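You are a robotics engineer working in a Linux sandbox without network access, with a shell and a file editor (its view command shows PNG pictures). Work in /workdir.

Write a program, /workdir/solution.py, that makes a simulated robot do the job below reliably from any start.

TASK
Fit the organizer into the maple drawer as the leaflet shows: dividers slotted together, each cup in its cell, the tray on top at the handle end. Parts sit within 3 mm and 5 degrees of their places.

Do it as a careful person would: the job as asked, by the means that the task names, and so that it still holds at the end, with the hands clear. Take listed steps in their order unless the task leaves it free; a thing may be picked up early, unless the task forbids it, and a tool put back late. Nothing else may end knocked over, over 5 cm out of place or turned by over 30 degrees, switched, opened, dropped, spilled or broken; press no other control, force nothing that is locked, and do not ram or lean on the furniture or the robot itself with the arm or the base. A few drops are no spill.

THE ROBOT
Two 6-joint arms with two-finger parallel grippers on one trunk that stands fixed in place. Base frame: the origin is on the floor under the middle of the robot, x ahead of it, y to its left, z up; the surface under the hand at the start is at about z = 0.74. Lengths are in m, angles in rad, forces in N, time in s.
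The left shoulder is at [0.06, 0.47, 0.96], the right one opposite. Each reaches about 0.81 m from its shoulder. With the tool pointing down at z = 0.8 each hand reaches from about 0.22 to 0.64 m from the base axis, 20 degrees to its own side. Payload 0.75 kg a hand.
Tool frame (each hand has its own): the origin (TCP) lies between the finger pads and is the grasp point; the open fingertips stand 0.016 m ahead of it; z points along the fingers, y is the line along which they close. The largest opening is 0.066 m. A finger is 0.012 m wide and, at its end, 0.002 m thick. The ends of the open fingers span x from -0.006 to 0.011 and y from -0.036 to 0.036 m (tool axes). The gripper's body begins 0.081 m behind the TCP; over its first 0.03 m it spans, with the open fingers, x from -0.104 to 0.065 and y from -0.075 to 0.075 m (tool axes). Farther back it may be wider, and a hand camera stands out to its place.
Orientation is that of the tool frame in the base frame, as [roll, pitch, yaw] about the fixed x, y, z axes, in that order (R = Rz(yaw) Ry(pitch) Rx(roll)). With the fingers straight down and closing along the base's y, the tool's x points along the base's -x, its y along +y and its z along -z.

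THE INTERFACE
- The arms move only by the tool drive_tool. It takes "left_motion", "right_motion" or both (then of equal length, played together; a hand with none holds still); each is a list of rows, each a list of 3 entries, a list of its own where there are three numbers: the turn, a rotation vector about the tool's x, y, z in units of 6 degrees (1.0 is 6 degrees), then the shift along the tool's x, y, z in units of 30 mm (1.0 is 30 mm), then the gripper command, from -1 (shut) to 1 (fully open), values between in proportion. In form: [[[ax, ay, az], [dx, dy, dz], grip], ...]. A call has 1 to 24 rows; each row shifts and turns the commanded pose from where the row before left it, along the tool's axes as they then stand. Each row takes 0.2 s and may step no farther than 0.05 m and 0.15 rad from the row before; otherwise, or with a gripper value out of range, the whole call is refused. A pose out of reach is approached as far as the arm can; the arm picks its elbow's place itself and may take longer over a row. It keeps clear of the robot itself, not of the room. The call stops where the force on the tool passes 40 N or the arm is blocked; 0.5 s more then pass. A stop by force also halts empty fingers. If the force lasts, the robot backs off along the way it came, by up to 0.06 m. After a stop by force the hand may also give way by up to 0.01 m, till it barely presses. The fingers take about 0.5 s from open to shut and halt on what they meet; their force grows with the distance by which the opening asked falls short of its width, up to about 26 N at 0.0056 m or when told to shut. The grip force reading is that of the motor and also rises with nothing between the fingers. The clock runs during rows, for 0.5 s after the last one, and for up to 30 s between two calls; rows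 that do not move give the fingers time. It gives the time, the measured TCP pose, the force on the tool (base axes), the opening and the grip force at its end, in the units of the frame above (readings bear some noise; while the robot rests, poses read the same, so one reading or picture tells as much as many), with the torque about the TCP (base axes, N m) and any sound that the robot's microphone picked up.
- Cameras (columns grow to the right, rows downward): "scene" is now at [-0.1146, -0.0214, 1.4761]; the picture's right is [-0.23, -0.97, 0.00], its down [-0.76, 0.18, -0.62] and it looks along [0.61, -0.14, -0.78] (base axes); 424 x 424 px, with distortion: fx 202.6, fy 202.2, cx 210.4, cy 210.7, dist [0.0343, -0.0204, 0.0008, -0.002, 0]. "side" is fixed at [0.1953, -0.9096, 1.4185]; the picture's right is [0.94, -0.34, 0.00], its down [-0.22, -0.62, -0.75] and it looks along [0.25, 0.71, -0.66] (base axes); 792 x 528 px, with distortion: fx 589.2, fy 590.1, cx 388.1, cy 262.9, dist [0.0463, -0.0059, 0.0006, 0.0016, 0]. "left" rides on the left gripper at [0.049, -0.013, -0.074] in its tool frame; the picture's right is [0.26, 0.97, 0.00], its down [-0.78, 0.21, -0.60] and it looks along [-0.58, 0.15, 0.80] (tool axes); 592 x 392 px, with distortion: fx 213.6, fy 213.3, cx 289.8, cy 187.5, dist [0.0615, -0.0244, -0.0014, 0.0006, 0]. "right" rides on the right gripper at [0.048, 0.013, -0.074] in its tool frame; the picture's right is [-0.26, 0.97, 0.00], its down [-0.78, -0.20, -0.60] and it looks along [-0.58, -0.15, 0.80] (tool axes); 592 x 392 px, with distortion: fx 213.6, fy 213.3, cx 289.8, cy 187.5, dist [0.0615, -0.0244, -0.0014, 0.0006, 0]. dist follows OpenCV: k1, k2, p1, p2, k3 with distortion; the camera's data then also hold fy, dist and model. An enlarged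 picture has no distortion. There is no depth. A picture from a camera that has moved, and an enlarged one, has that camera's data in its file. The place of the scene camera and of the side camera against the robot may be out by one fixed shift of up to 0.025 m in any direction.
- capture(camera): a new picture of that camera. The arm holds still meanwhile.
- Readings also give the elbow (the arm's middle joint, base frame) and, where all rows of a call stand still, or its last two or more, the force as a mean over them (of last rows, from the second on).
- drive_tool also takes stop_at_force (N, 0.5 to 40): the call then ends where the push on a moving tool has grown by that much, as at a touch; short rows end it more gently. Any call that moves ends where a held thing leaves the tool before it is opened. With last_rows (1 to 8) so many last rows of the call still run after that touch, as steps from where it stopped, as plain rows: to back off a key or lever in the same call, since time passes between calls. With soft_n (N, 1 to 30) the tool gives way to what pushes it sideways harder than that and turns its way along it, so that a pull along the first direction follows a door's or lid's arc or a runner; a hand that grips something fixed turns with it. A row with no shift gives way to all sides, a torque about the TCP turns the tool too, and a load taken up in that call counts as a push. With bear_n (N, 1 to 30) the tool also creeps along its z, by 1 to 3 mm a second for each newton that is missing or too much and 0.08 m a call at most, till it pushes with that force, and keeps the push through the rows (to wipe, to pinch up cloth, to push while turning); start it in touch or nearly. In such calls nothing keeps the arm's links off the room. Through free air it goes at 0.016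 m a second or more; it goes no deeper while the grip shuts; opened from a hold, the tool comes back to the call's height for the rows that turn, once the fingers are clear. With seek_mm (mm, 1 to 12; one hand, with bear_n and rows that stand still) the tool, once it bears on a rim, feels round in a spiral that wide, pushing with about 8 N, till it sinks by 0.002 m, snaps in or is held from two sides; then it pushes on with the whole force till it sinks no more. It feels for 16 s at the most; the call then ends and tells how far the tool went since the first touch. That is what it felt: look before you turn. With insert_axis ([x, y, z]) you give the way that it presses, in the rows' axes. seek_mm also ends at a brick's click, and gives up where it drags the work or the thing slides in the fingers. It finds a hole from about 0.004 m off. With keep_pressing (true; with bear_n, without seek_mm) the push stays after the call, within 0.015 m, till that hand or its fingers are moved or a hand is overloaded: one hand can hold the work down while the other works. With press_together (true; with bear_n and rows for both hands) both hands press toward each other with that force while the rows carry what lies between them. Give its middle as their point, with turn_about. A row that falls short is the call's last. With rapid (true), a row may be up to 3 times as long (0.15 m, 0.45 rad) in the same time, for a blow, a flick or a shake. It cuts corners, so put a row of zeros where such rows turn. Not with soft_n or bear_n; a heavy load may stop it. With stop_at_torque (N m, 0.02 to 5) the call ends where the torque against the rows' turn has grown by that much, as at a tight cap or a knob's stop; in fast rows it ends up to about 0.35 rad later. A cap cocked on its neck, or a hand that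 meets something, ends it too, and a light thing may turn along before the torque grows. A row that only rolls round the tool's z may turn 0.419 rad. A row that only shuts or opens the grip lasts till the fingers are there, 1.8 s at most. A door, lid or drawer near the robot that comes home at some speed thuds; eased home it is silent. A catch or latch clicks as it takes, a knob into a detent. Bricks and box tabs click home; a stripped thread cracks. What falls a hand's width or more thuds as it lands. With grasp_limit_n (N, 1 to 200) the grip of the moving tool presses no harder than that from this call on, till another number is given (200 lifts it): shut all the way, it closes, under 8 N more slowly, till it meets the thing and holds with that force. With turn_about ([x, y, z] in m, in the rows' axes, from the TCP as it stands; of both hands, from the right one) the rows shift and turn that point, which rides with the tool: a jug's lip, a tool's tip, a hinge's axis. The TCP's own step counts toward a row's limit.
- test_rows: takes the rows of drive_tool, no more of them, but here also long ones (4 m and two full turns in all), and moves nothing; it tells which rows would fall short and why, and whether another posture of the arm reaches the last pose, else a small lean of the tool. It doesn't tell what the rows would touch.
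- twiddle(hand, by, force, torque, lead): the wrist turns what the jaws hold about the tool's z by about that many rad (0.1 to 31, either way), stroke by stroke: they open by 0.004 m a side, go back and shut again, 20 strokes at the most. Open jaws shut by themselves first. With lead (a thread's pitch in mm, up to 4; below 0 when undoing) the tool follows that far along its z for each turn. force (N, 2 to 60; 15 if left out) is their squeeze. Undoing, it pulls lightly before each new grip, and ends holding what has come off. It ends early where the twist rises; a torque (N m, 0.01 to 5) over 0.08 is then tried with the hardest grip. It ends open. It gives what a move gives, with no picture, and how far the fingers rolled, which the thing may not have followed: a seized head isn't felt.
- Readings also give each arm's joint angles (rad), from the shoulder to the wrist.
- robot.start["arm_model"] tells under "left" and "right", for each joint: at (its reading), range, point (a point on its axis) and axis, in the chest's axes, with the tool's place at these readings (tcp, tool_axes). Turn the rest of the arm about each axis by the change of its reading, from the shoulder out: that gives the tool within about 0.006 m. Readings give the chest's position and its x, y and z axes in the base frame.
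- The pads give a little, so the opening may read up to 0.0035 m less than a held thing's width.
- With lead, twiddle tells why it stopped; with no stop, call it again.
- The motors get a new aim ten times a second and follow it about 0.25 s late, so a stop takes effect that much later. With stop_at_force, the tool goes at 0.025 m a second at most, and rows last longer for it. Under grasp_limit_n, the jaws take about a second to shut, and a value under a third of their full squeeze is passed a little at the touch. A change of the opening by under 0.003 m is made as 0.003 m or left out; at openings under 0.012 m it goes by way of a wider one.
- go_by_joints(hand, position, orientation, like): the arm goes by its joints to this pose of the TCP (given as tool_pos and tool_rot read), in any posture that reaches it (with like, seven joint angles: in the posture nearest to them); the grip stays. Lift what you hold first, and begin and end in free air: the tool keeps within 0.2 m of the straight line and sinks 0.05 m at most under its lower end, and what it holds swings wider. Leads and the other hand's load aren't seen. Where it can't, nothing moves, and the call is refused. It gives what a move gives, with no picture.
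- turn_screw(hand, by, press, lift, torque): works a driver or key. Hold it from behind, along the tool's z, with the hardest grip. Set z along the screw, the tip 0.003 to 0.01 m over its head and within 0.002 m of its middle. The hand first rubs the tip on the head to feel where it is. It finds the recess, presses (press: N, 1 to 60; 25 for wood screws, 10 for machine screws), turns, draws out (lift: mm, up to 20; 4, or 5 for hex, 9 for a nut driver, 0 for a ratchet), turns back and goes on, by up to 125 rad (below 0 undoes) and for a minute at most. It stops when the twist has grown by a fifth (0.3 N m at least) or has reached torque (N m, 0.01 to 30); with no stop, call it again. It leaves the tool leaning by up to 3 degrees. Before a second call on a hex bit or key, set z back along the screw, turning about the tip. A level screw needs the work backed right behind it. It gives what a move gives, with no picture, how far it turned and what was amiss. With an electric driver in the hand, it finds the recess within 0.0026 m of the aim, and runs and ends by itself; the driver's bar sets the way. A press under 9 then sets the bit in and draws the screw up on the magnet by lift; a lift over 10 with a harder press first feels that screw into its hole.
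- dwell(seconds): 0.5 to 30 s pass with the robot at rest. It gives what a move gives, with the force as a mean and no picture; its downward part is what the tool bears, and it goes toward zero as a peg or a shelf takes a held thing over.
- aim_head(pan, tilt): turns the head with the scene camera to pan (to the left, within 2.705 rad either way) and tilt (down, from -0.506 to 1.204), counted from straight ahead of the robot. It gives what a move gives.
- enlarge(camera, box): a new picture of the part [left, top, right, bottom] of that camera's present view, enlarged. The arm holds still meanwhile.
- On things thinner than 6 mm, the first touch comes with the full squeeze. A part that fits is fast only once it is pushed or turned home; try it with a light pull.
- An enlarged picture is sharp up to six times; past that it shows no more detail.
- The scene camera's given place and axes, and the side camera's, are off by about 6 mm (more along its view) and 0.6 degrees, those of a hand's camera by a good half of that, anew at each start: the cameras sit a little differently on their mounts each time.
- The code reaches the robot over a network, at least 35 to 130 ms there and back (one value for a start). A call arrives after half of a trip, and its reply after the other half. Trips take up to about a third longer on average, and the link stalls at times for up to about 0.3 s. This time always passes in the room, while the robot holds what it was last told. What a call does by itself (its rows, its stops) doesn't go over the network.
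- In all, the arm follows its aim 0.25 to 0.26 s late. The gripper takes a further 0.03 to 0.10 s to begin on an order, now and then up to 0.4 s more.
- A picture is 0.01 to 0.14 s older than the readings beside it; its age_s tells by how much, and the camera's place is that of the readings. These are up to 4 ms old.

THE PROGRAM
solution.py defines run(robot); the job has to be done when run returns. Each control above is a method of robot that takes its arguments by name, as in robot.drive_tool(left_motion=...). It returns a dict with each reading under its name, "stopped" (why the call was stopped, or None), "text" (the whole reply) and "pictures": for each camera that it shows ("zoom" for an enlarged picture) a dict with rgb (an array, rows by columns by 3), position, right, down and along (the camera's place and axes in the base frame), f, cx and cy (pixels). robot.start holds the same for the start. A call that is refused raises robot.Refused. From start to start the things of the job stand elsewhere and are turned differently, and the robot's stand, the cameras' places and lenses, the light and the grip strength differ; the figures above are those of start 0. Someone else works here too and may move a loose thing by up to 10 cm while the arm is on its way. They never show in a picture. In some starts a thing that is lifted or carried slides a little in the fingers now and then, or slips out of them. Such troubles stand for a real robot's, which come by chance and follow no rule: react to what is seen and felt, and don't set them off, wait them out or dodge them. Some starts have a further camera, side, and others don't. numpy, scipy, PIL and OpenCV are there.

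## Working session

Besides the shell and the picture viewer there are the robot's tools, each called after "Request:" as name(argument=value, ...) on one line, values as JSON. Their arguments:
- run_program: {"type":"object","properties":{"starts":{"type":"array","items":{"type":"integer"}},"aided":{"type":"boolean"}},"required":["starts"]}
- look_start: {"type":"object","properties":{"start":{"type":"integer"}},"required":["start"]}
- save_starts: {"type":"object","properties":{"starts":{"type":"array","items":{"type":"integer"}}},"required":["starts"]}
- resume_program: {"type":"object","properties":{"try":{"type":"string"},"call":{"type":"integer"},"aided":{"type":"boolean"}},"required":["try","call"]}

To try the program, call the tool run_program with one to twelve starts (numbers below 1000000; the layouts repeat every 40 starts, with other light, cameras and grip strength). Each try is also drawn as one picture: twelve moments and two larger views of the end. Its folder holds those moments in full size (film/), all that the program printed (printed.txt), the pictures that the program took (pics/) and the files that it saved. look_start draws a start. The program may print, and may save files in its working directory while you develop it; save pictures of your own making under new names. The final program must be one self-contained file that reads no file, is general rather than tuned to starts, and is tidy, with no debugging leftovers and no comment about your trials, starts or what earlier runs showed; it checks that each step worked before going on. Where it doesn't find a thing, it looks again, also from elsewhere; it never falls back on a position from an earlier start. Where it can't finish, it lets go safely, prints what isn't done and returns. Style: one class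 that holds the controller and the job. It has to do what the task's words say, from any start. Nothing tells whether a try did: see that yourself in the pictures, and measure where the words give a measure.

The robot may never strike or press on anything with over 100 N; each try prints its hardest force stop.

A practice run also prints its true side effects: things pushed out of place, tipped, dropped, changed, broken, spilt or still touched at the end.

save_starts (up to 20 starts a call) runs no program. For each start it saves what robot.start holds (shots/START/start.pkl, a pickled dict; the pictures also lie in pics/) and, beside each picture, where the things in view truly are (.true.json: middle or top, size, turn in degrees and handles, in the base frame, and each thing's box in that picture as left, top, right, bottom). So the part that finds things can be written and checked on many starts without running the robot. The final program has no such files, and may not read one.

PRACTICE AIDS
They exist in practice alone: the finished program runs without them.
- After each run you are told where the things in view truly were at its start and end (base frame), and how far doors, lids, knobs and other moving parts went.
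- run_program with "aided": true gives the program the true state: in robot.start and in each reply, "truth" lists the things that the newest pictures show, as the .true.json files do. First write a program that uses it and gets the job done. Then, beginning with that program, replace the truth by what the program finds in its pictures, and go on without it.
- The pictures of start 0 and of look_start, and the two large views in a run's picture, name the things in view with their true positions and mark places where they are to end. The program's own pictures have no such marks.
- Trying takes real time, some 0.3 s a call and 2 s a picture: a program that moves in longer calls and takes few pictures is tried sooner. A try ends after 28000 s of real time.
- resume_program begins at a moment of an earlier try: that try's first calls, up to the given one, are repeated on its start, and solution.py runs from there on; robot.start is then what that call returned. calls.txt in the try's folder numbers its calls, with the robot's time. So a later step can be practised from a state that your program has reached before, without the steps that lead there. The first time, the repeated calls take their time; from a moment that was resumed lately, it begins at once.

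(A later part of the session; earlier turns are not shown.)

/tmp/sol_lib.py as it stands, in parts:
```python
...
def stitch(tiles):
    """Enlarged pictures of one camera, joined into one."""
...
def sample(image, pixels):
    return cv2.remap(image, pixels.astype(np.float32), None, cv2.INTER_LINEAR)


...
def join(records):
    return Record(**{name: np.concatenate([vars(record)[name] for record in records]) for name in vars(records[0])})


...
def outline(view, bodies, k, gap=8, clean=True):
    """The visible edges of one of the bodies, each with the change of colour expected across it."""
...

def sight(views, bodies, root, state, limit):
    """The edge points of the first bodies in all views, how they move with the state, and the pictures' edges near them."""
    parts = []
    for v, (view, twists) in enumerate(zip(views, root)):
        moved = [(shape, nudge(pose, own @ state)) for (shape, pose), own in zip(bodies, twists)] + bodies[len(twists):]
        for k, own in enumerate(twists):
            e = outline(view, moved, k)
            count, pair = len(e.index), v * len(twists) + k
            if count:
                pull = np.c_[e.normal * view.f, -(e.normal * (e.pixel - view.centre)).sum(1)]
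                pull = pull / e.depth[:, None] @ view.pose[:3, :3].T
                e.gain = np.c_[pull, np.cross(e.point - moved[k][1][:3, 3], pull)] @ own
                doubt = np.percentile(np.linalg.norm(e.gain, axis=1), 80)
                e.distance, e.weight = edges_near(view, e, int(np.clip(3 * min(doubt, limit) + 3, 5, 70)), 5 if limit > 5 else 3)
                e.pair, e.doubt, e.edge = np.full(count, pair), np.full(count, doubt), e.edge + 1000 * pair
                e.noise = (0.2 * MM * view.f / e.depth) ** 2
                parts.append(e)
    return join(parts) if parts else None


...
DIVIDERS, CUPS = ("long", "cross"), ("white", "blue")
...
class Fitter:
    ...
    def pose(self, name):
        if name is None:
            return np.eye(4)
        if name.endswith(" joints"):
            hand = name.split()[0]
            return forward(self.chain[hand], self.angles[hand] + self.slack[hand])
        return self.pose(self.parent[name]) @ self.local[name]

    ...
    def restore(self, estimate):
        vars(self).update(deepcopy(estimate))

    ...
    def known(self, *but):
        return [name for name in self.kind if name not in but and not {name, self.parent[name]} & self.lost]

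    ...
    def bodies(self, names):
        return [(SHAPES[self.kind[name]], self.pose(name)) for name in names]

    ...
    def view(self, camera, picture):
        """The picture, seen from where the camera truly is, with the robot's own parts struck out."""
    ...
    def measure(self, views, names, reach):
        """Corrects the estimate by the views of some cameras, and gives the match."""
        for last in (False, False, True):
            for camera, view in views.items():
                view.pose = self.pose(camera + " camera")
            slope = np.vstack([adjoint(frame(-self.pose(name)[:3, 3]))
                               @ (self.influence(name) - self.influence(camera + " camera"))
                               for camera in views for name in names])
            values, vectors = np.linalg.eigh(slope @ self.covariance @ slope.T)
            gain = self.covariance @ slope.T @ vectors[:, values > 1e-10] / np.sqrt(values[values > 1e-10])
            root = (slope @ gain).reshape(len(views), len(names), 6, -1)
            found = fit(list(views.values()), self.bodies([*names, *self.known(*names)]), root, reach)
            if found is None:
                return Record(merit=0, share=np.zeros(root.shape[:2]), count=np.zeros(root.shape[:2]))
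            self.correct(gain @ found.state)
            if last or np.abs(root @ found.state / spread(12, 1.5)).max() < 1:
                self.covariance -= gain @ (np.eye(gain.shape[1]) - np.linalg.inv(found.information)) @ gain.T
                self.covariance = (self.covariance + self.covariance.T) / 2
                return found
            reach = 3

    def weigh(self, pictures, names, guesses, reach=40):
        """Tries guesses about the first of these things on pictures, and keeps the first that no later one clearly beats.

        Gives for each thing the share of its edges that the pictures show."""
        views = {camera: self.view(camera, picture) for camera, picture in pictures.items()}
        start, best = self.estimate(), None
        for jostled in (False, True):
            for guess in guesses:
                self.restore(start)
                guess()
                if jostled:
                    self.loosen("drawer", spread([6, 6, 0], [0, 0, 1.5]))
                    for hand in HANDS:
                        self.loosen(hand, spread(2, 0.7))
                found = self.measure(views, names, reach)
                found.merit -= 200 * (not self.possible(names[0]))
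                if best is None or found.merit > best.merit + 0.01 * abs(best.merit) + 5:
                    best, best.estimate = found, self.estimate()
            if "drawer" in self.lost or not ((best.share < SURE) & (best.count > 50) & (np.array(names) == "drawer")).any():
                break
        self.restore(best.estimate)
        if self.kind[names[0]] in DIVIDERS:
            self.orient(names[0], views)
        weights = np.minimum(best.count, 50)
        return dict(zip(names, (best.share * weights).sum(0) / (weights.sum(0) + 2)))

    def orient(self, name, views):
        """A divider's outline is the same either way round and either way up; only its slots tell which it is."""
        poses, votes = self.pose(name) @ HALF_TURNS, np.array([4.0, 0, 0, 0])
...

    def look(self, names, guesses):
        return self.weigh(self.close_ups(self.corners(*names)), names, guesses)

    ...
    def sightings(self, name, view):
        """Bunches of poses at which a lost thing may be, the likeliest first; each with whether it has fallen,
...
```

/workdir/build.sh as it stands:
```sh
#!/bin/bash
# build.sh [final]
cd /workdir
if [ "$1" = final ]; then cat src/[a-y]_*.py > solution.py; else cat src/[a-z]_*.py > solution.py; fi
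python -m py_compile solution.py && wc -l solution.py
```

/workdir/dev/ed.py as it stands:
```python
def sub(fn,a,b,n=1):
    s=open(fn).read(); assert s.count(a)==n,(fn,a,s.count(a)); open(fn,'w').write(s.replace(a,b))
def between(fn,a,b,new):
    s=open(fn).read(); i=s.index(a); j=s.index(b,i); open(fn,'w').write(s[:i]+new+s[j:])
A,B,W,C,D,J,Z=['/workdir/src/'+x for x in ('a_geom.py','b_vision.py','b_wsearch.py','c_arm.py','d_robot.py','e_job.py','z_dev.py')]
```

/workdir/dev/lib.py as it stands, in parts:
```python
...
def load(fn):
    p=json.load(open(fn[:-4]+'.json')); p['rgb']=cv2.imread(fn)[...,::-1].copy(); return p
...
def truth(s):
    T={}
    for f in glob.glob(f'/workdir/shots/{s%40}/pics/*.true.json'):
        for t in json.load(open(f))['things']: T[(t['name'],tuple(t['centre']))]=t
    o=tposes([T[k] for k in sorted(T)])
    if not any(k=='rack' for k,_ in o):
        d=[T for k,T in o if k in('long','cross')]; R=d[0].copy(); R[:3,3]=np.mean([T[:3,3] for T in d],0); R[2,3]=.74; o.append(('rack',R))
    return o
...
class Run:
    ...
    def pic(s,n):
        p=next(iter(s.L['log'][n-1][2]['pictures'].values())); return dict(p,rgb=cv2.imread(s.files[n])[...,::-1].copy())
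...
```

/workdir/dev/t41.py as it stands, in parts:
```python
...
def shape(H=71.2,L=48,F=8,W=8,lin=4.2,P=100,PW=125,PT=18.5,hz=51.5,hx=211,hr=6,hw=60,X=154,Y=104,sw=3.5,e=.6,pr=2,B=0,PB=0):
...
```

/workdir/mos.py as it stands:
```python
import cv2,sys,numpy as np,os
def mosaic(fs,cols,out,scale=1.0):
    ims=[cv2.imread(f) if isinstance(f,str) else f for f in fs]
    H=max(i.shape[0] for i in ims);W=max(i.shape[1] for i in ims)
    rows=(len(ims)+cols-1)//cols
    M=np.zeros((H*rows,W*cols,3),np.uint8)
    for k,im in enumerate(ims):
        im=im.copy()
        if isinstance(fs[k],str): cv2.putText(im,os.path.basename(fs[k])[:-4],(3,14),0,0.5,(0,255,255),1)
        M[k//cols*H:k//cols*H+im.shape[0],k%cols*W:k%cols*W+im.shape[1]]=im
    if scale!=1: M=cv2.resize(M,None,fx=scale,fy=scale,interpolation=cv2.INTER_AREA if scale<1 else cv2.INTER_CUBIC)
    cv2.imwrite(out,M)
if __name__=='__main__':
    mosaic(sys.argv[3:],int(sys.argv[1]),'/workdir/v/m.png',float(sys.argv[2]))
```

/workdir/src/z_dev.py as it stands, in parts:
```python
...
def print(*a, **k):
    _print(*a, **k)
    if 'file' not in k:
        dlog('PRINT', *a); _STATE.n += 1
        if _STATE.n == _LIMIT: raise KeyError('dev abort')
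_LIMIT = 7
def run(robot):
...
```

```bash
cd /workdir/dev && python - <<'E'
import pickle,numpy as np,collections
o=pickle.load(open('/tmp/t1.pkl','rb'))+pickle.load(open('/tmp/t2.pkl','rb'))
G=collections.defaultdict(list)
for x in o: G[x[:3]+(x[4],)].append(x)
for k,v in G.items():
    w=np.array([min(x[5],50) for x in v]); br=np.array([x[7] for x in v]); m=(w*br).sum()/w.sum()
    if (k[2]=='white cup' and m>0.08) or (k[2]=='blue cup' and m<0.3): print(k,round(m,2),[(x[3][0],x[5],round(float(x[7]),2)) for x in v])
E
```

```text
('018_start94', 516, 'blue cup', False) 0.29 [('s', 46, 0.19), ('l', 61, 0.22), ('r', 395, 0.45)]
('019_start101', 509, 'blue cup', False) -0.49 [('l', 136, -0.48), ('r', 649, -0.5)]
('019_start101', 518, 'blue cup', True) -0.51 [('s', 81, -0.47), ('l', 150, -0.54), ('r', 382, -0.54)]
('019_start85', 455, 'blue cup', False) 0.25 [('s', 37, 0.21), ('l', 207, 0.37), ('r', 38, 0.13)]
('019_start85', 460, 'blue cup', False) 0.27 [('s', 32, 0.25), ('l', 159, 0.36), ('r', 49, 0.18)]
('019_start85', 542, 'blue cup', False) 0.25 [('s', 40, 0.24), ('l', 180, 0.37), ('r', 33, 0.08)]
('019_start98', 546, 'blue cup', False) 0.2 [('s', 43, 0.1), ('l', 41, 0.21), ('r', 175, 0.26)]
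('020_start121', 45, 'white cup', True) 0.68 [('s', 181, 0.69), ('l', 182, 0.74), ('r', 515, 0.61)]
('020_start121', 60, 'blue cup', True) 0.04 [('s', 239, 0.03), ('l', 166, 0.05), ('r', 590, 0.03)]
('020_start121', 432, 'white cup', False) 0.68 [('s', 178, 0.7), ('l', 180, 0.74), ('r', 521, 0.6)]
('020_start121', 436, 'white cup', False) 0.74 [('s', 178, 0.71), ('l', 178, 0.78), ('r', 635, 0.73)]
('020_start121', 440, 'white cup', False) 0.75 [('s', 171, 0.71), ('l', 183, 0.78), ('r', 637, 0.75)]
('020_start121', 444, 'white cup', False) 0.78 [('s', 123, 0.71), ('l', 160, 0.79), ('r', 515, 0.82)]
('020_start121', 452, 'white cup', False) 0.48 [('s', 14, 0.23), ('l', 54, 0.42), ('r', 280, 0.62)]
('020_start121', 459, 'white cup', False) 0.47 [('s', 9, 0.22), ('l', 50, 0.4), ('r', 246, 0.6)]
('020_start121', 464, 'white cup', False) 0.63 [('l', 30, 0.66), ('r', 268, 0.6)]
('020_start121', 468, 'white cup', False) 0.66 [('l', 21, 0.78), ('r', 253, 0.6)]
('020_start121', 476, 'white cup', False) 0.69 [('l', 20, 0.85), ('r', 274, 0.63)]
('020_start121', 483, 'white cup', False) 0.69 [('l', 20, 0.9), ('r', 242, 0.61)]
('020_start121', 491, 'white cup', False) 0.74 [('s', 61, 0.81), ('l', 46, 0.7), ('r', 159, 0.69)]
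('020_start121', 496, 'blue cup', False) 0.04 [('s', 239, 0.03), ('l', 146, 0.06), ('r', 618, 0.03)]
('020_start121', 500, 'blue cup', False) -0.0 [('s', 228, -0.04), ('l', 146, 0.01), ('r', 639, 0.01)]
('020_start121', 504, 'blue cup', False) -0.01 [('s', 187, -0.05), ('l', 146, 0.02), ('r', 648, 0.0)]
('020_start121', 510, 'blue cup', False) -0.02 [('s', 155, -0.06), ('l', 137, 0.0), ('r', 604, -0.01)]
('020_start121', 518, 'blue cup', False) -0.07 [('s', 99, -0.1), ('l', 45, -0.04), ('r', 386, -0.06)]
('020_start121', 523, 'blue cup', False) -0.07 [('s', 85, -0.1), ('l', 40, -0.07), ('r', 303, -0.05)]
('020_start121', 527, 'blue cup', False) -0.06 [('s', 67, -0.07), ('l', 28, -0.05), ('r', 324, -0.04)]
('020_start121', 531, 'blue cup', False) -0.06 [('s', 64, -0.1), ('l', 24, -0.02), ('r', 322, -0.05)]
('020_start121', 537, 'blue cup', False) -0.06 [('s', 61, -0.1), ('l', 17, -0.01), ('r', 298, -0.04)]
('020_start121', 542, 'blue cup', False) -0.05 [('s', 63, -0.08), ('l', 23, 0.01), ('r', 300, -0.04)]
('020_start121', 548, 'blue cup', False) 0.02 [('s', 124, 0.0), ('l', 28, 0.03), ('r', 150, 0.03)]
```

```bash
cd /workdir/dev && cat > t51.py <<'E'
from lib import *
def tint(view, cup, others):
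    e = outline(view, [cup, *others], 0, 4)
    inside = (e.pixel[:, None] + [[-2.5], [2.5]] * e.normal[:, None])[e.sides == cup[0].material[0]]
    if len(inside) < 5: return None
    rgb=np.log(sample(cv2.GaussianBlur(view.rgb,(0,0),.8), inside[None])[0]+8.)
    l=sample(view.look, inside[None])[0]
    assert np.abs((l[:,2]+.45*l[:,0])-(rgb[:,2]-rgb[:,0])).mean()<.03
    return l[:,2]+.45*l[:,0]
out=[]
for d in sys.argv[2:]:
    R=Run(d); f=R.f
    for sn in R.snaps:
        if 'names' not in sn or f.kind[sn['names'][0]] not in CUPS: continue
        n=sn['names'][0]; vars(f).update(deepcopy(sn['post'])); T={}
        for c,p in sn['pictures'].items():
            v=f.view(c,R.pic(p['call'])); t=tint(v,f.bodies([n])[0],f.bodies(f.known(n)))
            if t is not None: T[c]=t
        if T: out.append((d,sn['call'],n,n in f.lost,T))
pickle.dump(out,open(sys.argv[1],'wb'))
E
L=$(cd ../runs; ls -d 017_* 018_* 019_* 020_* 021_* 022_* 023_*); A=$(echo $L | cut -d' ' -f1-16); B=$(echo $L | cut -d' ' -f17-); (python t51.py /tmp/t1.pkl $A & python t51.py /tmp/t2.pkl $B; wait) 2>&1 | tail; python - <<'E'
import pickle,numpy as np
o=pickle.load(open('/tmp/t1.pkl','rb'))+pickle.load(open('/tmp/t2.pkl','rb'))
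np.set_printoptions(precision=2,suppress=True)
sw={'white cup':'blue cup','blue cup':'white cup'}
o=[(d,c,sw[n] if 'start121' in d else n,l,T) for d,c,n,l,T in o if not ('start101' in d and c>500) and not('start121' in d and l)]
for q in (50,75,85):
  for n in sw:
    a=np.array([np.percentile(np.concatenate(list(T.values())),q) for d,c,m,l,T in o if m==n and not l])
    b=np.array([np.mean([np.percentile(t,q) for t in T.values()]) for d,c,m,l,T in o if m==n and not l])
    print(q,n,len(a),'pooled',np.percentile(a,[0,1,10,50,90,99,100]),'mean',np.percentile(b,[0,1,10,50,90,99,100]))
for c in('scene','left','right'):
    r={}
    for d,k,m,l,T in o:
        if m=='white cup' and c in T and not l: r.setdefault(d,[]).append(np.percentile(T[c],75))
    print(c,np.sort([max(v) for v in r.values()]))
E
```

```text
                                                ~~~~^^^^^^^^^^^^^^^^^^^
FileNotFoundError: [Errno 2] No such file or directory: '/workdir/runs/017_start54/log.pkl'
Traceback (most recent call last):
  File "/workdir/dev/t51.py", line 17, in <module>
    v=f.view(c,R.pic(p['call'])); t=tint(v,f.bodies([n])[0],f.bodies(f.known(n)))
                                    ~~~~^^^^^^^^^^^^^^^^^^^^^^^^^^^^^^^^^^^^^^^^^
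  File "/workdir/dev/t51.py", line 8, in tint
    assert np.abs((l[:,2]+.45*l[:,0])-(rgb[:,2]-rgb[:,0])).mean()<.03
           ^^^^^^^^^^^^^^^^^^^^^^^^^^^^^^^^^^^^^^^^^^^^^^^^^^^^^^^^^^
AssertionErrorTraceback (most recent call last):
  File "<stdin>", line 5, in <module>
ValueError: too many values to unpack (expected 5)
```

```bash
cd /workdir/dev && sed -i '/assert/d; /rgb=np.log/d' t51.py && L=$(cd ../runs; ls -d 018_* 019_* 020_* 021_* 022_* 023_*); A=$(echo $L | cut -d' ' -f1-14); B=$(echo $L | cut -d' ' -f15-); (python t51.py /tmp/t1.pkl $A & python t51.py /tmp/t2.pkl $B; wait) 2>&1 | tail; cat > t52.py <<'E'
import pickle,numpy as np
o=pickle.load(open('/tmp/t1.pkl','rb'))+pickle.load(open('/tmp/t2.pkl','rb'))
np.set_printoptions(precision=2,suppress=True,linewidth=200)
sw={'white cup':'blue cup','blue cup':'white cup'}
o=[(d,c,sw[n] if 'start121' in d else n,l,T) for d,c,n,l,T in o if not ('start101' in d and c>500) and not('start121' in d and l)]
for q in (50,75,85):
  for n in sw:
    a=np.array([np.percentile(np.concatenate(list(T.values())),q) for d,c,m,l,T in o if m==n and not l])
    b=np.array([np.mean([np.percentile(t,q) for t in T.values()]) for d,c,m,l,T in o if m==n and not l])
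    print(q,n,len(a),'pooled',np.percentile(a,[0,1,10,50,90,99,100]),'mean',np.percentile(b,[0,1,10,50,90,99,100]))
for c in('scene','left','right'):
    r={}
    for d,k,m,l,T in o:
        if m=='white cup' and c in T and not l: r.setdefault(d,[]).append(np.percentile(T[c],75))
    print(c,np.sort([max(v) for v in r.values()]))
E
python t52.py
```

```text
50 white cup 274 pooled [-0.31 -0.27 -0.19 -0.07 -0.01  0.06  0.07] mean [-0.47 -0.41 -0.22 -0.1  -0.03  0.06  0.07]
50 blue cup 206 pooled [0.25 0.31 0.38 0.49 0.62 0.74 0.79] mean [0.17 0.22 0.35 0.47 0.61 0.72 0.76]
75 white cup 274 pooled [-0.17 -0.15 -0.1  -0.03  0.03  0.08  0.08] mean [-0.39 -0.34 -0.14 -0.06  0.01  0.08  0.08]
75 blue cup 206 pooled [0.44 0.49 0.58 0.67 0.86 1.   1.02] mean [0.33 0.42 0.55 0.64 0.79 0.95 0.96]
85 white cup 274 pooled [-0.15 -0.12 -0.07 -0.02  0.04  0.09  0.1 ] mean [-0.36 -0.31 -0.11 -0.05  0.02  0.08  0.09]
85 blue cup 206 pooled [0.64 0.65 0.68 0.77 0.95 1.04 1.15] mean [0.36 0.51 0.65 0.73 0.89 1.03 1.05]
scene [-0.12 -0.09 -0.07 -0.06 -0.06 -0.05 -0.05 -0.04 -0.03 -0.03 -0.   -0.    0.    0.    0.01  0.01  0.02  0.04  0.06]
left [-0.12 -0.09 -0.07 -0.06 -0.05 -0.05 -0.04 -0.04 -0.04 -0.03 -0.03 -0.01 -0.01  0.    0.01  0.05  0.07  0.07  0.1 ]
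right [-0.07 -0.04 -0.04 -0.03 -0.02 -0.01 -0.01 -0.01 -0.01 -0.01 -0.01 -0.   -0.   -0.    0.01  0.03  0.05  0.05  0.08]
```

```bash
cd /workdir && python - <<'E'
import sys; sys.path.insert(0,'dev')
from ed import *
sub(B,'''def sight(views, bodies, root, state, limit):
''','''def blueness(view, cup, others):
    """The log ratio of blue to red just inside a cup's visible edges."""
    e = outline(view, [cup, *others], 0, 4)
    inside = (e.pixel[:, None] + [[-2.5], [2.5]] * e.normal[:, None])[e.sides == cup[0].material[0]]
    column, row = inside.clip(0, np.array(view.free.shape[::-1]) - 1).astype(int).T
    red, _, blue = np.log(view.rgb[row, column] + 8.0).T
    return blue - red


def sight(views, bodies, root, state, limit):
''')
sub(D,'''        self.restore(best.estimate)
        if self.kind[names[0]] in DIVIDERS:
            self.orient(names[0], views)
''','''        self.restore(best.estimate)
        for camera, view in views.items():
            view.pose = self.pose(camera + " camera")
        if self.kind[names[0]] in DIVIDERS:
            self.orient(names[0], views.values())
        elif self.kind[names[0]] in CUPS and self.wrong_colour(names[0], views.values()):
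            best.share[:, 0] = 0
''')
sub(D,'''        for camera, view in views.items():
            view.pose = self.pose(camera + " camera")
            votes += [''','''        for view in views:
            votes += [''')
sub(D,'''    def look(self, names, guesses):
''','''    def wrong_colour(self, name, views):
        """The cups have the same outline; only their colour tells them apart."""
        seen = [ratio for view in views for ratio in blueness(view, *self.bodies([name]), self.bodies(self.known(name)))]
        return len(seen) > 10 and (np.percentile(seen, 80) > 0.3) != (self.kind[name] == "blue")

    def look(self, names, guesses):
''')
E
./build.sh; cd dev; cat > t53.py <<'E'
from lib import *
for d in sys.argv[1:]:
    R=Run(d); f=R.f; n_=0; bad=[]; lo={'white cup':[-9],'blue cup':[9]}
    for sn in R.snaps:
        if 'names' not in sn or f.kind[sn['names'][0]] not in CUPS: continue
        n=sn['names'][0]; vars(f).update(deepcopy(sn['post']))
        views=[f.view(c,R.pic(p['call'])) for c,p in sn['pictures'].items()]
        seen=[r for v in views for r in blueness(v,*f.bodies([n]),f.bodies(f.known(n)))]
        n_+=1
        if f.wrong_colour(n,views): bad.append((sn['call'],n[0],n in f.lost))
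        elif len(seen)>10: lo[n].append(np.percentile(seen,80))
    if n_: print(d,n_,'white max %.2f blue min %.2f'%(max(lo['white cup']),min(lo['blue cup'])),bad,flush=True)
E
L=$(cd ../runs; ls -d 018_* 019_* 020_* 021_* 022_* 023_*); A=$(echo $L | cut -d' ' -f1-14); B=$(echo $L | cut -d' ' -f15-); (python t53.py $A > /tmp/a.txt & python t53.py $B > /tmp/b.txt; wait) 2>&1 | tail; cat /tmp/a.txt /tmp/b.txt | cut -c1-220; grep -h "LOCATE\|look" ../runs/020_start121/dev.txt | sed -n 10,24p | cut -c1-200
```

```text
1805 solution.py
018_start114 26 white max -0.03 blue min 0.64 []
018_start87 26 white max 0.01 blue min 0.81 []
018_start94 32 white max -0.01 blue min 0.67 []
018_start96 26 white max -0.01 blue min 0.65 []
019_start101 32 white max 0.00 blue min 0.72 [(509, 'b', False), (518, 'b', True)]
019_start118 34 white max -0.03 blue min 0.74 []
019_start85 49 white max 0.00 blue min 0.63 []
019_start98 34 white max -0.01 blue min 0.64 []
020_start121 26 white max -9.00 blue min 0.82 [(45, 'w', True), (60, 'b', True), (432, 'w', False), (436, 'w', False), (440, 'w', False), (444, 'w', False), (452, 'w', False), (459, 'w', False), (464, 'w', False), (468, 
020_start122 26 white max 0.09 blue min 0.86 []
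020_start123 26 white max 0.05 blue min 0.73 []
020_start126 26 white max -0.03 blue min 0.60 []
020_start135 26 white max -0.01 blue min 0.65 []
020_start139 26 white max 0.01 blue min 0.65 []
020_start153 26 white max -0.00 blue min 0.66 []
020_start156 26 white max -0.00 blue min 0.63 []
021_start160 2 white max -0.01 blue min 0.70 []
021_start162 2 white max -0.05 blue min 0.64 []
021_start165 2 white max 0.02 blue min 0.88 []
021_start171 2 white max 0.01 blue min 0.82 []
022_start172 2 white max -0.04 blue min 0.68 []
022_start177 2 white max -0.03 blue min 0.65 []
022_start181 2 white max 0.00 blue min 0.71 []
022_start186 2 white max 0.02 blue min 0.84 []
023_start172 19 white max -0.01 blue min 0.67 []
023_start177 33 white max -0.03 blue min 0.66 []
023_start181 2 white max 0.00 blue min 0.71 []
023_start189 19 white max 0.03 blue min 0.72 []
[28]   look 0.2s r D:81 = 0.78 [106] inn [ 1.2  1.   0.  -0.   0.   0.1]   vs truth [-5 -4  0] tilt 0
[35] LOCATE ['rack'] t=78.3
[40]   look 11.5s slr rack:86/88/80 fld:90/94/95 sld:90/85/61 fcd:94/72/97 scd:97/89/98 = 0.85 [589, 320] inn [0.44 0.15 0.74]   vs truth [-4 -6  1] tilt 0
[40] LOCATE ['white cup'] t=94.9
[45]   look 1.2s slr wc:81/98/99 = 0.92 [123, 125, 124, -41] inn [ 0.58 -0.43  0.74]   vs truth [128 -14  -2] tilt 10
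[45] LOCATE ['blue cup'] t=111.3
[50]   look 6.1s slr bc:25/21/6 = 0.19 [-33, -33, -36, -20, -33] inn [0.69 0.31 0.74]   vs truth [108 731  -3] tilt 0
[55]   look 2.2s slr bc:25/19/25 = 0.22 [-33, -24, -42, -33] inn [0.71 0.15 0.74]   vs truth [128 573  -3] tilt 0
[60]   look 6.3s slr bc:82/87/71 = 0.79 [87, -29, -32, -41, -39] inn [ 0.44 -0.42  0.74]   vs truth [-138    4   -2] tilt 0
[60] LOCATE ['tray'] t=136.1
[64]   look 2.9s slr tray:95/88/89 = 0.90 [156] inn [ 0.56 -0.55  0.74]   vs truth [-6 -6 -2] tilt 0
[69]   look 2.9s slr rack:89/90/91 fld:87/89/95 sld:93/83/55 fcd:90/72/97 scd:91/88/98 = 0.88 [598, 597] inn [ 0.   0.2  0.1 -0.   0.  -0. ]   vs truth [-3 -6  1] tilt 0
[74]   look 4.4s slr rack:86/72/78 fld:83/82/93 sld:88/75/85 fcd:90/86/97 scd:83/89/97 = 0.78 [424, 423] inn [ 0.8  0.2 -0.1  0.   0.  -0.1]   vs truth [-3 -6  1] tilt 0
[79]   look 3.0s slr rack:88/61/70 fld:73/81/92 sld:90/81/93 fcd:93/61/97 scd:85/79/91 = 0.73 [392, 388] inn [-0.   0.1  0.  -0.   0.  -0. ]   vs truth [-3 -6  1] tilt 0
[84]   look 3.0s slr rack:85/50/90 fld:73/69/91 sld:70/78/89 fcd:92/81/97 scd:81/73/86 = 0.68 [350, 347] inn [-0.1  0.1  0.  -0.   0.  -0. ]   vs truth [-3 -6  1] tilt 0
```

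```bash
cd /workdir/dev && cat > t54.py <<'E'
from lib import *
for d in sys.argv[1:]:
    R=Run(d); f=R.f; s=int(d.split('start')[1]); t=dict(truth(s)); out=[]
    L=[sn for sn in R.snaps if 'locate' in sn]
    first=[sn for sn in L if sn['locate']=='rack'][0]['call']
    pano=stitch([R.pic(first-k) for k in (2,1,0)])
    for n in ('white cup','blue cup','tray'):
        sn=[x for x in L if x['locate']==n][0]; vars(f).update(deepcopy(sn['pre']))
        if n=='blue cup' and s%40==1: f.lost.add('white cup')
        v=f.view('scene',pano)
        ds=[min(np.linalg.norm((p-t[f.kind[n]])[:2,3]) for p in poses) for poses,_,_ in f.sightings(n,v)]
        out.append(f'{n[0]}:'+''.join('X' if x<.02 else '.' for x in ds))
    print(d,*out,flush=True)
E
L=$(cd ../runs; ls -d 018_* 019_* 020_* 021_* 022_*); A=$(echo $L | cut -d' ' -f1-12); B=$(echo $L | cut -d' ' -f13-); (python t54.py $A > /tmp/a.txt & python t54.py $B > /tmp/b.txt; wait) 2>&1 | tail; cat /tmp/a.txt /tmp/b.txt | cut -c1-220
```

```text
018_start114 w:X... b:X... t:X...
018_start87 w:X... b:X... t:X...
018_start94 w:X... b:X... t:X...
018_start96 w:X... b:X... t:X...
019_start101 w:X... b:X... t:X...
019_start118 w:X... b:X... t:X...
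019_start85 w:X... b:X... t:X...
019_start98 w:X... b:X... t:X...
020_start121 w:.X.. b:X... t:X...
020_start122 w:X... b:X... t:X...
020_start123 w:X... b:X... t:X...
020_start126 w:X... b:X... t:X...
020_start135 w:X... b:X... t:X...
020_start139 w:X... b:X... t:X...
020_start153 w:X... b:X... t:X...
020_start156 w:X... b:X... t:X...
021_start160 w:X... b:X... t:X...
021_start162 w:X... b:X... t:X...
021_start165 w:X... b:X... t:X...
021_start171 w:X... b:X... t:X...
022_start172 w:X... b:X... t:X...
022_start177 w:X... b:X... t:X...
022_start181 w:X... b:X... t:X...
022_start186 w:X... b:X... t:X...
```

```bash
cd /workdir && sed -i 's/^_LIMIT = 7/_LIMIT = 12/' src/z_dev.py && ./build.sh
```

```text
1805 solution.py
```

Request:
run_program(starts=[241,208,209,210,212,213,214,215,217,218,219,220], aided=false)

```text
start 241: the program ran to its end; ended at 1022 s after 577 calls; force stops 0; side effects: none; picture: runs/025_start241/film.png
truly, at the start (base frame, m): maple drawer case middle [0.407, -0.165, 0.79], turned -89.0 degrees; long divider middle [0.446, 0.22, 0.766], turned -1.0 degrees; cross divider middle [0.444, 0.136, 0.766], turned -1.0 degrees; long divider middle [0.445, 0.178, 0.766], turned -1.0 degrees; cross divider middle [0.443, 0.094, 0.766], turned -1.0 degrees; blue organizer cup middle [0.581, -0.423, 0.776], turned 55.0 degrees; white organizer cup middle [0.45, -0.415, 0.775], turned 108.0 degrees; sliding top tray middle [0.563, -0.546, 0.757], turned -85.0 degrees; divider board middle [0.444, 0.157, 0.75], turned -91.0 degrees; cup board middle [0.559, -0.499, 0.743], turned -85.0 degrees
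truly, at the end (base frame, m): maple drawer case middle [0.407, -0.165, 0.79], turned -89.0 degrees; long divider middle [0.442, -0.192, 0.768], turned -89.0 degrees; cross divider middle [0.408, -0.212, 0.768], turned -179.0 degrees; long divider middle [0.373, -0.193, 0.768], turned -89.0 degrees; cross divider middle [0.409, -0.278, 0.768], turned 1.0 degrees; blue organizer cup middle [0.339, -0.245, 0.778], turned -89.0 degrees; white organizer cup middle [0.478, -0.245, 0.778], turned -179.0 degrees; sliding top tray middle [0.407, -0.094, 0.799], turned -89.0 degrees; divider board middle [0.444, 0.157, 0.75], turned -91.0 degrees; cup board middle [0.559, -0.499, 0.743], turned -85.0 degrees
Every part is in its place.
real 2785 cpu 500 calls 577 sim 1022.1

start 208: the program ran to its end; ended at 954 s after 562 calls; force stops 0; side effects: none; picture: runs/025_start208/film.png
truly, at the start (base frame, m): maple drawer case middle [0.481, -0.024, 0.79], turned -87.0 degrees; long divider middle [0.502, 0.365, 0.766], turned -2.0 degrees; cross divider middle [0.499, 0.281, 0.766], turned -2.0 degrees; long divider middle [0.501, 0.323, 0.766], turned -2.0 degrees; cross divider middle [0.497, 0.239, 0.766], turned -2.0 degrees; blue organizer cup middle [0.574, -0.27, 0.776], turned 102.0 degrees; white organizer cup middle [0.377, -0.307, 0.776], turned 110.0 degrees; sliding top tray middle [0.461, -0.444, 0.757], turned -111.0 degrees; divider board middle [0.5, 0.302, 0.75], turned -92.0 degrees; cup board middle [0.483, -0.358, 0.743], turned -84.0 degrees
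truly, at the end (base frame, m): maple drawer case middle [0.481, -0.025, 0.79], turned -87.0 degrees; long divider middle [0.518, -0.05, 0.768], turned -87.0 degrees; cross divider middle [0.484, -0.072, 0.768], turned -177.0 degrees; long divider middle [0.448, -0.054, 0.768], turned -87.0 degrees; cross divider middle [0.487, -0.136, 0.768], turned -177.0 degrees; blue organizer cup middle [0.415, -0.108, 0.778], turned 3.0 degrees; white organizer cup middle [0.554, -0.1, 0.778], turned -87.0 degrees; sliding top tray middle [0.478, 0.049, 0.799], turned 93.0 degrees; divider board middle [0.5, 0.3, 0.75], turned -92.0 degrees; cup board middle [0.483, -0.358, 0.743], turned -84.0 degrees
Every part is in its place.
real 2303 cpu 322 calls 562 sim 953.3

start 209: the program ran to its end; ended at 1291 s after 653 calls; force stops 0; side effects: none; picture: runs/025_start209/film.png
truly, at the start (base frame, m): maple drawer case middle [0.455, -0.174, 0.79], turned -78.0 degrees; long divider middle [0.463, 0.226, 0.766], turned 2.0 degrees; cross divider middle [0.466, 0.142, 0.766], turned 2.0 degrees; long divider middle [0.465, 0.184, 0.766], turned 2.0 degrees; cross divider middle [0.467, 0.1, 0.766], turned 2.0 degrees; blue organizer cup middle [0.553, -0.527, 0.776], turned 67.0 degrees; white organizer cup middle [0.432, -0.484, 0.776], turned -37.0 degrees; sliding top tray middle [0.445, -0.584, 0.757], turned -101.0 degrees; divider board middle [0.465, 0.163, 0.75], turned -88.0 degrees
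truly, at the end (base frame, m): maple drawer case middle [0.457, -0.174, 0.79], turned -78.0 degrees; long divider middle [0.497, -0.193, 0.768], turned -78.0 degrees; cross divider middle [0.467, -0.22, 0.768], turned 12.0 degrees; long divider middle [0.429, -0.207, 0.768], turned -78.0 degrees; cross divider middle [0.481, -0.284, 0.768], turned 12.0 degrees; blue organizer cup middle [0.405, -0.267, 0.778], turned 102.0 degrees; white organizer cup middle [0.541, -0.236, 0.778], turned 12.0 degrees; sliding top tray middle [0.442, -0.102, 0.799], turned -78.0 degrees; cup board middle [0.454, -0.538, 0.743], turned -101.0 degrees; divider board middle [0.465, 0.163, 0.75], turned -88.0 degrees
blue cup: it has turned too far in the fingers
Every part is in its place.
real 3378 cpu 749 calls 653 sim 1290.7

start 210: the program ran to its end; ended at 857 s after 522 calls; force stops 0; side effects: none; picture: runs/025_start210/film.png
truly, at the start (base frame, m): maple drawer case middle [0.449, -0.018, 0.79], turned -91.0 degrees; long divider middle [0.419, 0.385, 0.766], turned 1.0 degrees; cross divider middle [0.42, 0.301, 0.766], turned 1.0 degrees; long divider middle [0.419, 0.343, 0.766], turned 1.0 degrees; cross divider middle [0.42, 0.259, 0.766], turned 1.0 degrees; blue organizer cup middle [0.573, -0.267, 0.775], turned 169.0 degrees; white organizer cup middle [0.392, -0.323, 0.776], turned -122.0 degrees; sliding top tray middle [0.465, -0.422, 0.757], turned -69.0 degrees; divider board middle [0.42, 0.322, 0.75], turned -89.0 degrees
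truly, at the end (base frame, m): maple drawer case middle [0.449, -0.018, 0.79], turned -91.0 degrees; long divider middle [0.484, -0.046, 0.768], turned -91.0 degrees; cross divider middle [0.449, -0.065, 0.768], turned -1.0 degrees; long divider middle [0.414, -0.044, 0.768], turned -91.0 degrees; cross divider middle [0.448, -0.13, 0.768], turned -1.0 degrees; blue organizer cup middle [0.381, -0.098, 0.778], turned -2.0 degrees; white organizer cup middle [0.515, -0.099, 0.778], turned -2.0 degrees; sliding top tray middle [0.451, 0.056, 0.799], turned 89.0 degrees; divider board middle [0.42, 0.323, 0.75], turned -89.0 degrees; cup board middle [0.448, -0.378, 0.743], turned -69.0 degrees
Every part is in its place.
real 2046 cpu 278 calls 522 sim 856.7

start 212: the program ran to its end; ended at 978 s after 603 calls; force stops 0; side effects: none; picture: runs/025_start212/film.png
truly, at the start (base frame, m): maple drawer case middle [0.505, -0.061, 0.79], turned -86.0 degrees; long divider middle [0.524, 0.33, 0.766], turned 2.0 degrees; cross divider middle [0.527, 0.246, 0.766], turned 2.0 degrees; long divider middle [0.525, 0.288, 0.766], turned 2.0 degrees; cross divider middle [0.528, 0.204, 0.766], turned 2.0 degrees; blue organizer cup middle [0.527, -0.348, 0.776], turned -43.0 degrees; white organizer cup middle [0.4, -0.387, 0.776], turned -43.0 degrees; sliding top tray middle [0.498, -0.475, 0.757], turned -93.0 degrees; divider board middle [0.526, 0.267, 0.75], turned -88.0 degrees
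truly, at the end (base frame, m): maple drawer case middle [0.505, -0.061, 0.79], turned -86.0 degrees; long divider middle [0.542, -0.086, 0.768], turned -87.0 degrees; cross divider middle [0.508, -0.108, 0.768], turned -176.0 degrees; long divider middle [0.471, -0.09, 0.768], turned -86.0 degrees; cross divider middle [0.512, -0.173, 0.768], turned -176.0 degrees; blue organizer cup middle [0.44, -0.144, 0.778], turned -176.0 degrees; white organizer cup middle [0.579, -0.137, 0.778], turned 94.0 degrees; sliding top tray middle [0.499, 0.012, 0.799], turned 94.0 degrees; cup board middle [0.501, -0.428, 0.743], turned -93.0 degrees; divider board middle [0.526, 0.268, 0.75], turned -88.0 degrees
first long divider: it slipped out of the fingers
Every part is in its place.
real 2290 cpu 300 calls 603 sim 978.1

start 213: the program ran to its end; ended at 1051 s after 661 calls; force stops 0; side effects: none; picture: runs/025_start213/film.png
truly, at the start (base frame, m): maple drawer case middle [0.561, -0.136, 0.79], turned -89.0 degrees; long divider middle [0.467, 0.292, 0.766], turned -5.0 degrees; cross divider middle [0.461, 0.209, 0.766], turned -5.0 degrees; long divider middle [0.464, 0.25, 0.766], turned -5.0 degrees; cross divider middle [0.457, 0.167, 0.766], turned -5.0 degrees; blue organizer cup middle [0.502, -0.392, 0.776], turned -113.0 degrees; white organizer cup middle [0.364, -0.354, 0.776], turned 104.0 degrees; sliding top tray middle [0.485, -0.536, 0.755], turned 92.0 degrees; cup board middle [0.476, -0.436, 0.743], turned -91.0 degrees; divider board middle [0.462, 0.229, 0.75], turned -95.0 degrees
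truly, at the end (base frame, m): maple drawer case middle [0.561, -0.136, 0.79], turned -89.0 degrees; long divider middle [0.596, -0.163, 0.768], turned -89.0 degrees; cross divider middle [0.562, -0.183, 0.768], turned -179.0 degrees; long divider middle [0.526, -0.164, 0.768], turned -89.0 degrees; cross divider middle [0.562, -0.249, 0.768], turned -179.0 degrees; blue organizer cup middle [0.492, -0.217, 0.778], turned -180.0 degrees; white organizer cup middle [0.632, -0.214, 0.778], turned -89.0 degrees; sliding top tray middle [0.561, -0.062, 0.799], turned -89.0 degrees; divider board middle [0.462, 0.231, 0.75], turned -95.0 degrees; cup board middle [0.476, -0.436, 0.743], turned -91.0 degrees
Every part is in its place.
real 2529 cpu 337 calls 661 sim 1051.1

start 214: the program ran to its end; ended at 1031 s after 616 calls; force stops 0; side effects: none; picture: runs/025_start214/film.png
truly, at the start (base frame, m): maple drawer case middle [0.494, 0.039, 0.79], turned 1.0 degrees; long divider middle [0.487, 0.367, 0.766], turned -2.0 degrees; cross divider middle [0.484, 0.283, 0.766], turned -2.0 degrees; long divider middle [0.486, 0.325, 0.766], turned -2.0 degrees; cross divider middle [0.482, 0.241, 0.766], turned -2.0 degrees; blue organizer cup middle [0.533, -0.263, 0.776], turned 95.0 degrees; white organizer cup middle [0.415, -0.286, 0.776], turned 116.0 degrees; sliding top tray middle [0.499, -0.422, 0.757], turned -107.0 degrees; divider board middle [0.485, 0.304, 0.75], turned -92.0 degrees; cup board middle [0.509, -0.332, 0.743], turned -90.0 degrees
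truly, at the end (base frame, m): maple drawer case middle [0.473, 0.044, 0.79], turned 1.0 degrees; long divider middle [0.5, 0.079, 0.768], turned 1.0 degrees; cross divider middle [0.521, 0.045, 0.768], turned -89.0 degrees; long divider middle [0.501, 0.01, 0.768], turned 1.0 degrees; cross divider middle [0.586, 0.046, 0.768], turned -89.0 degrees; blue organizer cup middle [0.555, -0.024, 0.778], turned 2.0 degrees; white organizer cup middle [0.552, 0.114, 0.778], turned -88.0 degrees; sliding top tray middle [0.4, 0.042, 0.799], turned -179.0 degrees; divider board middle [0.485, 0.305, 0.75], turned -92.0 degrees; cup board middle [0.509, -0.332, 0.743], turned -90.0 degrees
blue cup: it has turned too far in the fingers
Every part is in its place.
real 2541 cpu 356 calls 616 sim 1030.9

start 215: the program ran to its end; ended at 1247 s after 757 calls; force stops 0; side effects: none; picture: runs/025_start215/film.png
truly, at the start (base frame, m): maple drawer case middle [0.536, -0.118, 0.79], turned 86.0 degrees; long divider middle [0.587, 0.266, 0.766], turned -9.0 degrees; cross divider middle [0.575, 0.183, 0.766], turned -9.0 degrees; long divider middle [0.581, 0.225, 0.766], turned -9.0 degrees; cross divider middle [0.568, 0.142, 0.766], turned -9.0 degrees; blue organizer cup middle [0.634, -0.427, 0.776], turned -50.0 degrees; white organizer cup middle [0.413, -0.448, 0.776], turned -68.0 degrees; sliding top tray middle [0.547, -0.538, 0.757], turned -89.0 degrees; cup board middle [0.545, -0.491, 0.743], turned -89.0 degrees
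truly, at the end (base frame, m): maple drawer case middle [0.514, -0.123, 0.79], turned 86.0 degrees; long divider middle [0.481, -0.093, 0.768], turned 86.0 degrees; cross divider middle [0.517, -0.076, 0.768], turned 176.0 degrees; long divider middle [0.551, -0.098, 0.768], turned 86.0 degrees; cross divider middle [0.522, -0.011, 0.768], turned -4.0 degrees; blue organizer cup middle [0.588, -0.049, 0.778], turned 176.0 degrees; white organizer cup middle [0.45, -0.038, 0.778], turned 86.0 degrees; sliding top tray middle [0.507, -0.196, 0.799], turned 86.0 degrees; cup board middle [0.545, -0.491, 0.743], turned -89.0 degrees; divider board middle [0.578, 0.203, 0.75], turned -99.0 degrees
tray: the tray isn't where it was
Every part is in its place.
real 2785 cpu 383 calls 757 sim 1246.3

start 217: the program ran to its end; ended at 990 s after 612 calls; force stops 0; side effects: none; picture: runs/025_start217/film.png
truly, at the start (base frame, m): maple drawer case middle [0.555, -0.07, 0.79], turned -90.0 degrees; long divider middle [0.562, 0.347, 0.766], turned -8.0 degrees; cross divider middle [0.55, 0.264, 0.766], turned -8.0 degrees; long divider middle [0.556, 0.306, 0.766], turned -8.0 degrees; cross divider middle [0.544, 0.223, 0.766], turned -8.0 degrees; blue organizer cup middle [0.689, -0.309, 0.774], turned 176.0 degrees; white organizer cup middle [0.467, -0.326, 0.776], turned -94.0 degrees; sliding top tray middle [0.522, -0.479, 0.757], turned -103.0 degrees; divider board middle [0.553, 0.285, 0.75], turned -98.0 degrees; cup board middle [0.529, -0.406, 0.743], turned -88.0 degrees
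truly, at the end (base frame, m): maple drawer case middle [0.555, -0.07, 0.79], turned -90.0 degrees; long divider middle [0.59, -0.097, 0.768], turned -90.0 degrees; cross divider middle [0.555, -0.117, 0.768], turned -180.0 degrees; long divider middle [0.521, -0.098, 0.768], turned -90.0 degrees; cross divider middle [0.556, -0.183, 0.768], turned -180.0 degrees; blue organizer cup middle [0.487, -0.15, 0.778], turned -180.0 degrees; white organizer cup middle [0.624, -0.151, 0.778], turned 90.0 degrees; sliding top tray middle [0.554, 0.003, 0.799], turned -90.0 degrees; cup board middle [0.529, -0.406, 0.743], turned -88.0 degrees; divider board middle [0.553, 0.284, 0.75], turned -98.0 degrees
Every part is in its place.
real 2342 cpu 291 calls 612 sim 989.8

start 218: the program ran to its end; ended at 940 s after 567 calls; force stops 0; side effects: none; picture: runs/025_start218/film.png
truly, at the start (base frame, m): maple drawer case middle [0.455, -0.072, 0.79], turned 84.0 degrees; long divider middle [0.489, 0.35, 0.766], turned -13.0 degrees; cross divider middle [0.47, 0.268, 0.766], turned -13.0 degrees; long divider middle [0.48, 0.309, 0.766], turned -13.0 degrees; cross divider middle [0.461, 0.227, 0.766], turned -13.0 degrees; blue organizer cup middle [0.553, -0.35, 0.776], turned 77.0 degrees; white organizer cup middle [0.382, -0.329, 0.776], turned 136.0 degrees; sliding top tray middle [0.483, -0.487, 0.757], turned -78.0 degrees; divider board middle [0.475, 0.289, 0.75], turned -103.0 degrees; cup board middle [0.493, -0.4, 0.743], turned -95.0 degrees
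truly, at the end (base frame, m): maple drawer case middle [0.457, -0.074, 0.79], turned 83.0 degrees; long divider middle [0.426, -0.042, 0.768], turned 83.0 degrees; cross divider middle [0.463, -0.026, 0.768], turned -7.0 degrees; long divider middle [0.496, -0.051, 0.768], turned 83.0 degrees; cross divider middle [0.471, 0.038, 0.768], turned 173.0 degrees; blue organizer cup middle [0.534, -0.002, 0.778], turned -7.0 degrees; white organizer cup middle [0.398, 0.014, 0.778], turned -96.0 degrees; sliding top tray middle [0.448, -0.145, 0.799], turned 84.0 degrees; divider board middle [0.475, 0.288, 0.75], turned -103.0 degrees; cup board middle [0.493, -0.4, 0.743], turned -95.0 degrees
tray: the tray isn't where it was
Every part is in its place.
real 2337 cpu 334 calls 567 sim 939.3

start 219: the program ran to its end; ended at 995 s after 617 calls; force stops 0; side effects: none; picture: runs/025_start219/film.png
truly, at the start (base frame, m): maple drawer case middle [0.555, -0.121, 0.79], turned -90.0 degrees; long divider middle [0.58, 0.293, 0.766], turned 1.0 degrees; cross divider middle [0.581, 0.209, 0.766], turned 1.0 degrees; long divider middle [0.58, 0.251, 0.766], turned 1.0 degrees; cross divider middle [0.582, 0.167, 0.766], turned 1.0 degrees; blue organizer cup middle [0.623, -0.351, 0.775], turned -75.0 degrees; white organizer cup middle [0.382, -0.405, 0.774], turned -89.0 degrees; sliding top tray middle [0.467, -0.519, 0.757], turned -178.0 degrees; divider board middle [0.581, 0.23, 0.75], turned -89.0 degrees; cup board middle [0.545, -0.445, 0.743], turned -90.0 degrees
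truly, at the end (base frame, m): maple drawer case middle [0.556, -0.121, 0.79], turned -90.0 degrees; long divider middle [0.591, -0.148, 0.768], turned -90.0 degrees; cross divider middle [0.555, -0.167, 0.768], turned -180.0 degrees; long divider middle [0.521, -0.148, 0.768], turned -90.0 degrees; cross divider middle [0.556, -0.233, 0.768], turned 180.0 degrees; blue organizer cup middle [0.486, -0.201, 0.778], turned 180.0 degrees; white organizer cup middle [0.625, -0.199, 0.778], turned 90.0 degrees; sliding top tray middle [0.555, -0.047, 0.799], turned 90.0 degrees; cup board middle [0.545, -0.445, 0.743], turned -90.0 degrees; divider board middle [0.581, 0.231, 0.75], turned -89.0 degrees
Every part is in its place.
real 2410 cpu 298 calls 617 sim 995.0

start 220: the program ran to its end; ended at 979 s after 603 calls; force stops 0; side effects: none; picture: runs/025_start220/film.png
truly, at the start (base frame, m): maple drawer case middle [0.524, -0.123, 0.79], turned -81.0 degrees; long divider middle [0.496, 0.297, 0.766], turned -8.0 degrees; cross divider middle [0.485, 0.214, 0.766], turned -8.0 degrees; long divider middle [0.491, 0.256, 0.766], turned -8.0 degrees; cross divider middle [0.479, 0.172, 0.766], turned -8.0 degrees; blue organizer cup middle [0.616, -0.421, 0.776], turned -96.0 degrees; white organizer cup middle [0.419, -0.407, 0.776], turned -35.0 degrees; sliding top tray middle [0.519, -0.536, 0.757], turned -118.0 degrees; divider board middle [0.488, 0.235, 0.75], turned -98.0 degrees
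truly, at the end (base frame, m): maple drawer case middle [0.525, -0.123, 0.79], turned -81.0 degrees; long divider middle [0.563, -0.145, 0.768], turned -81.0 degrees; cross divider middle [0.532, -0.17, 0.768], turned -171.0 degrees; long divider middle [0.494, -0.156, 0.768], turned -81.0 degrees; cross divider middle [0.542, -0.235, 0.768], turned -171.0 degrees; blue organizer cup middle [0.47, -0.213, 0.778], turned 8.0 degrees; white organizer cup middle [0.605, -0.192, 0.778], turned -171.0 degrees; sliding top tray middle [0.513, -0.051, 0.799], turned 99.0 degrees; divider board middle [0.488, 0.237, 0.75], turned -99.0 degrees; cup board middle [0.552, -0.46, 0.743], turned -96.0 degrees
Every part is in its place.
real 2345 cpu 297 calls 603 sim 978.8
```

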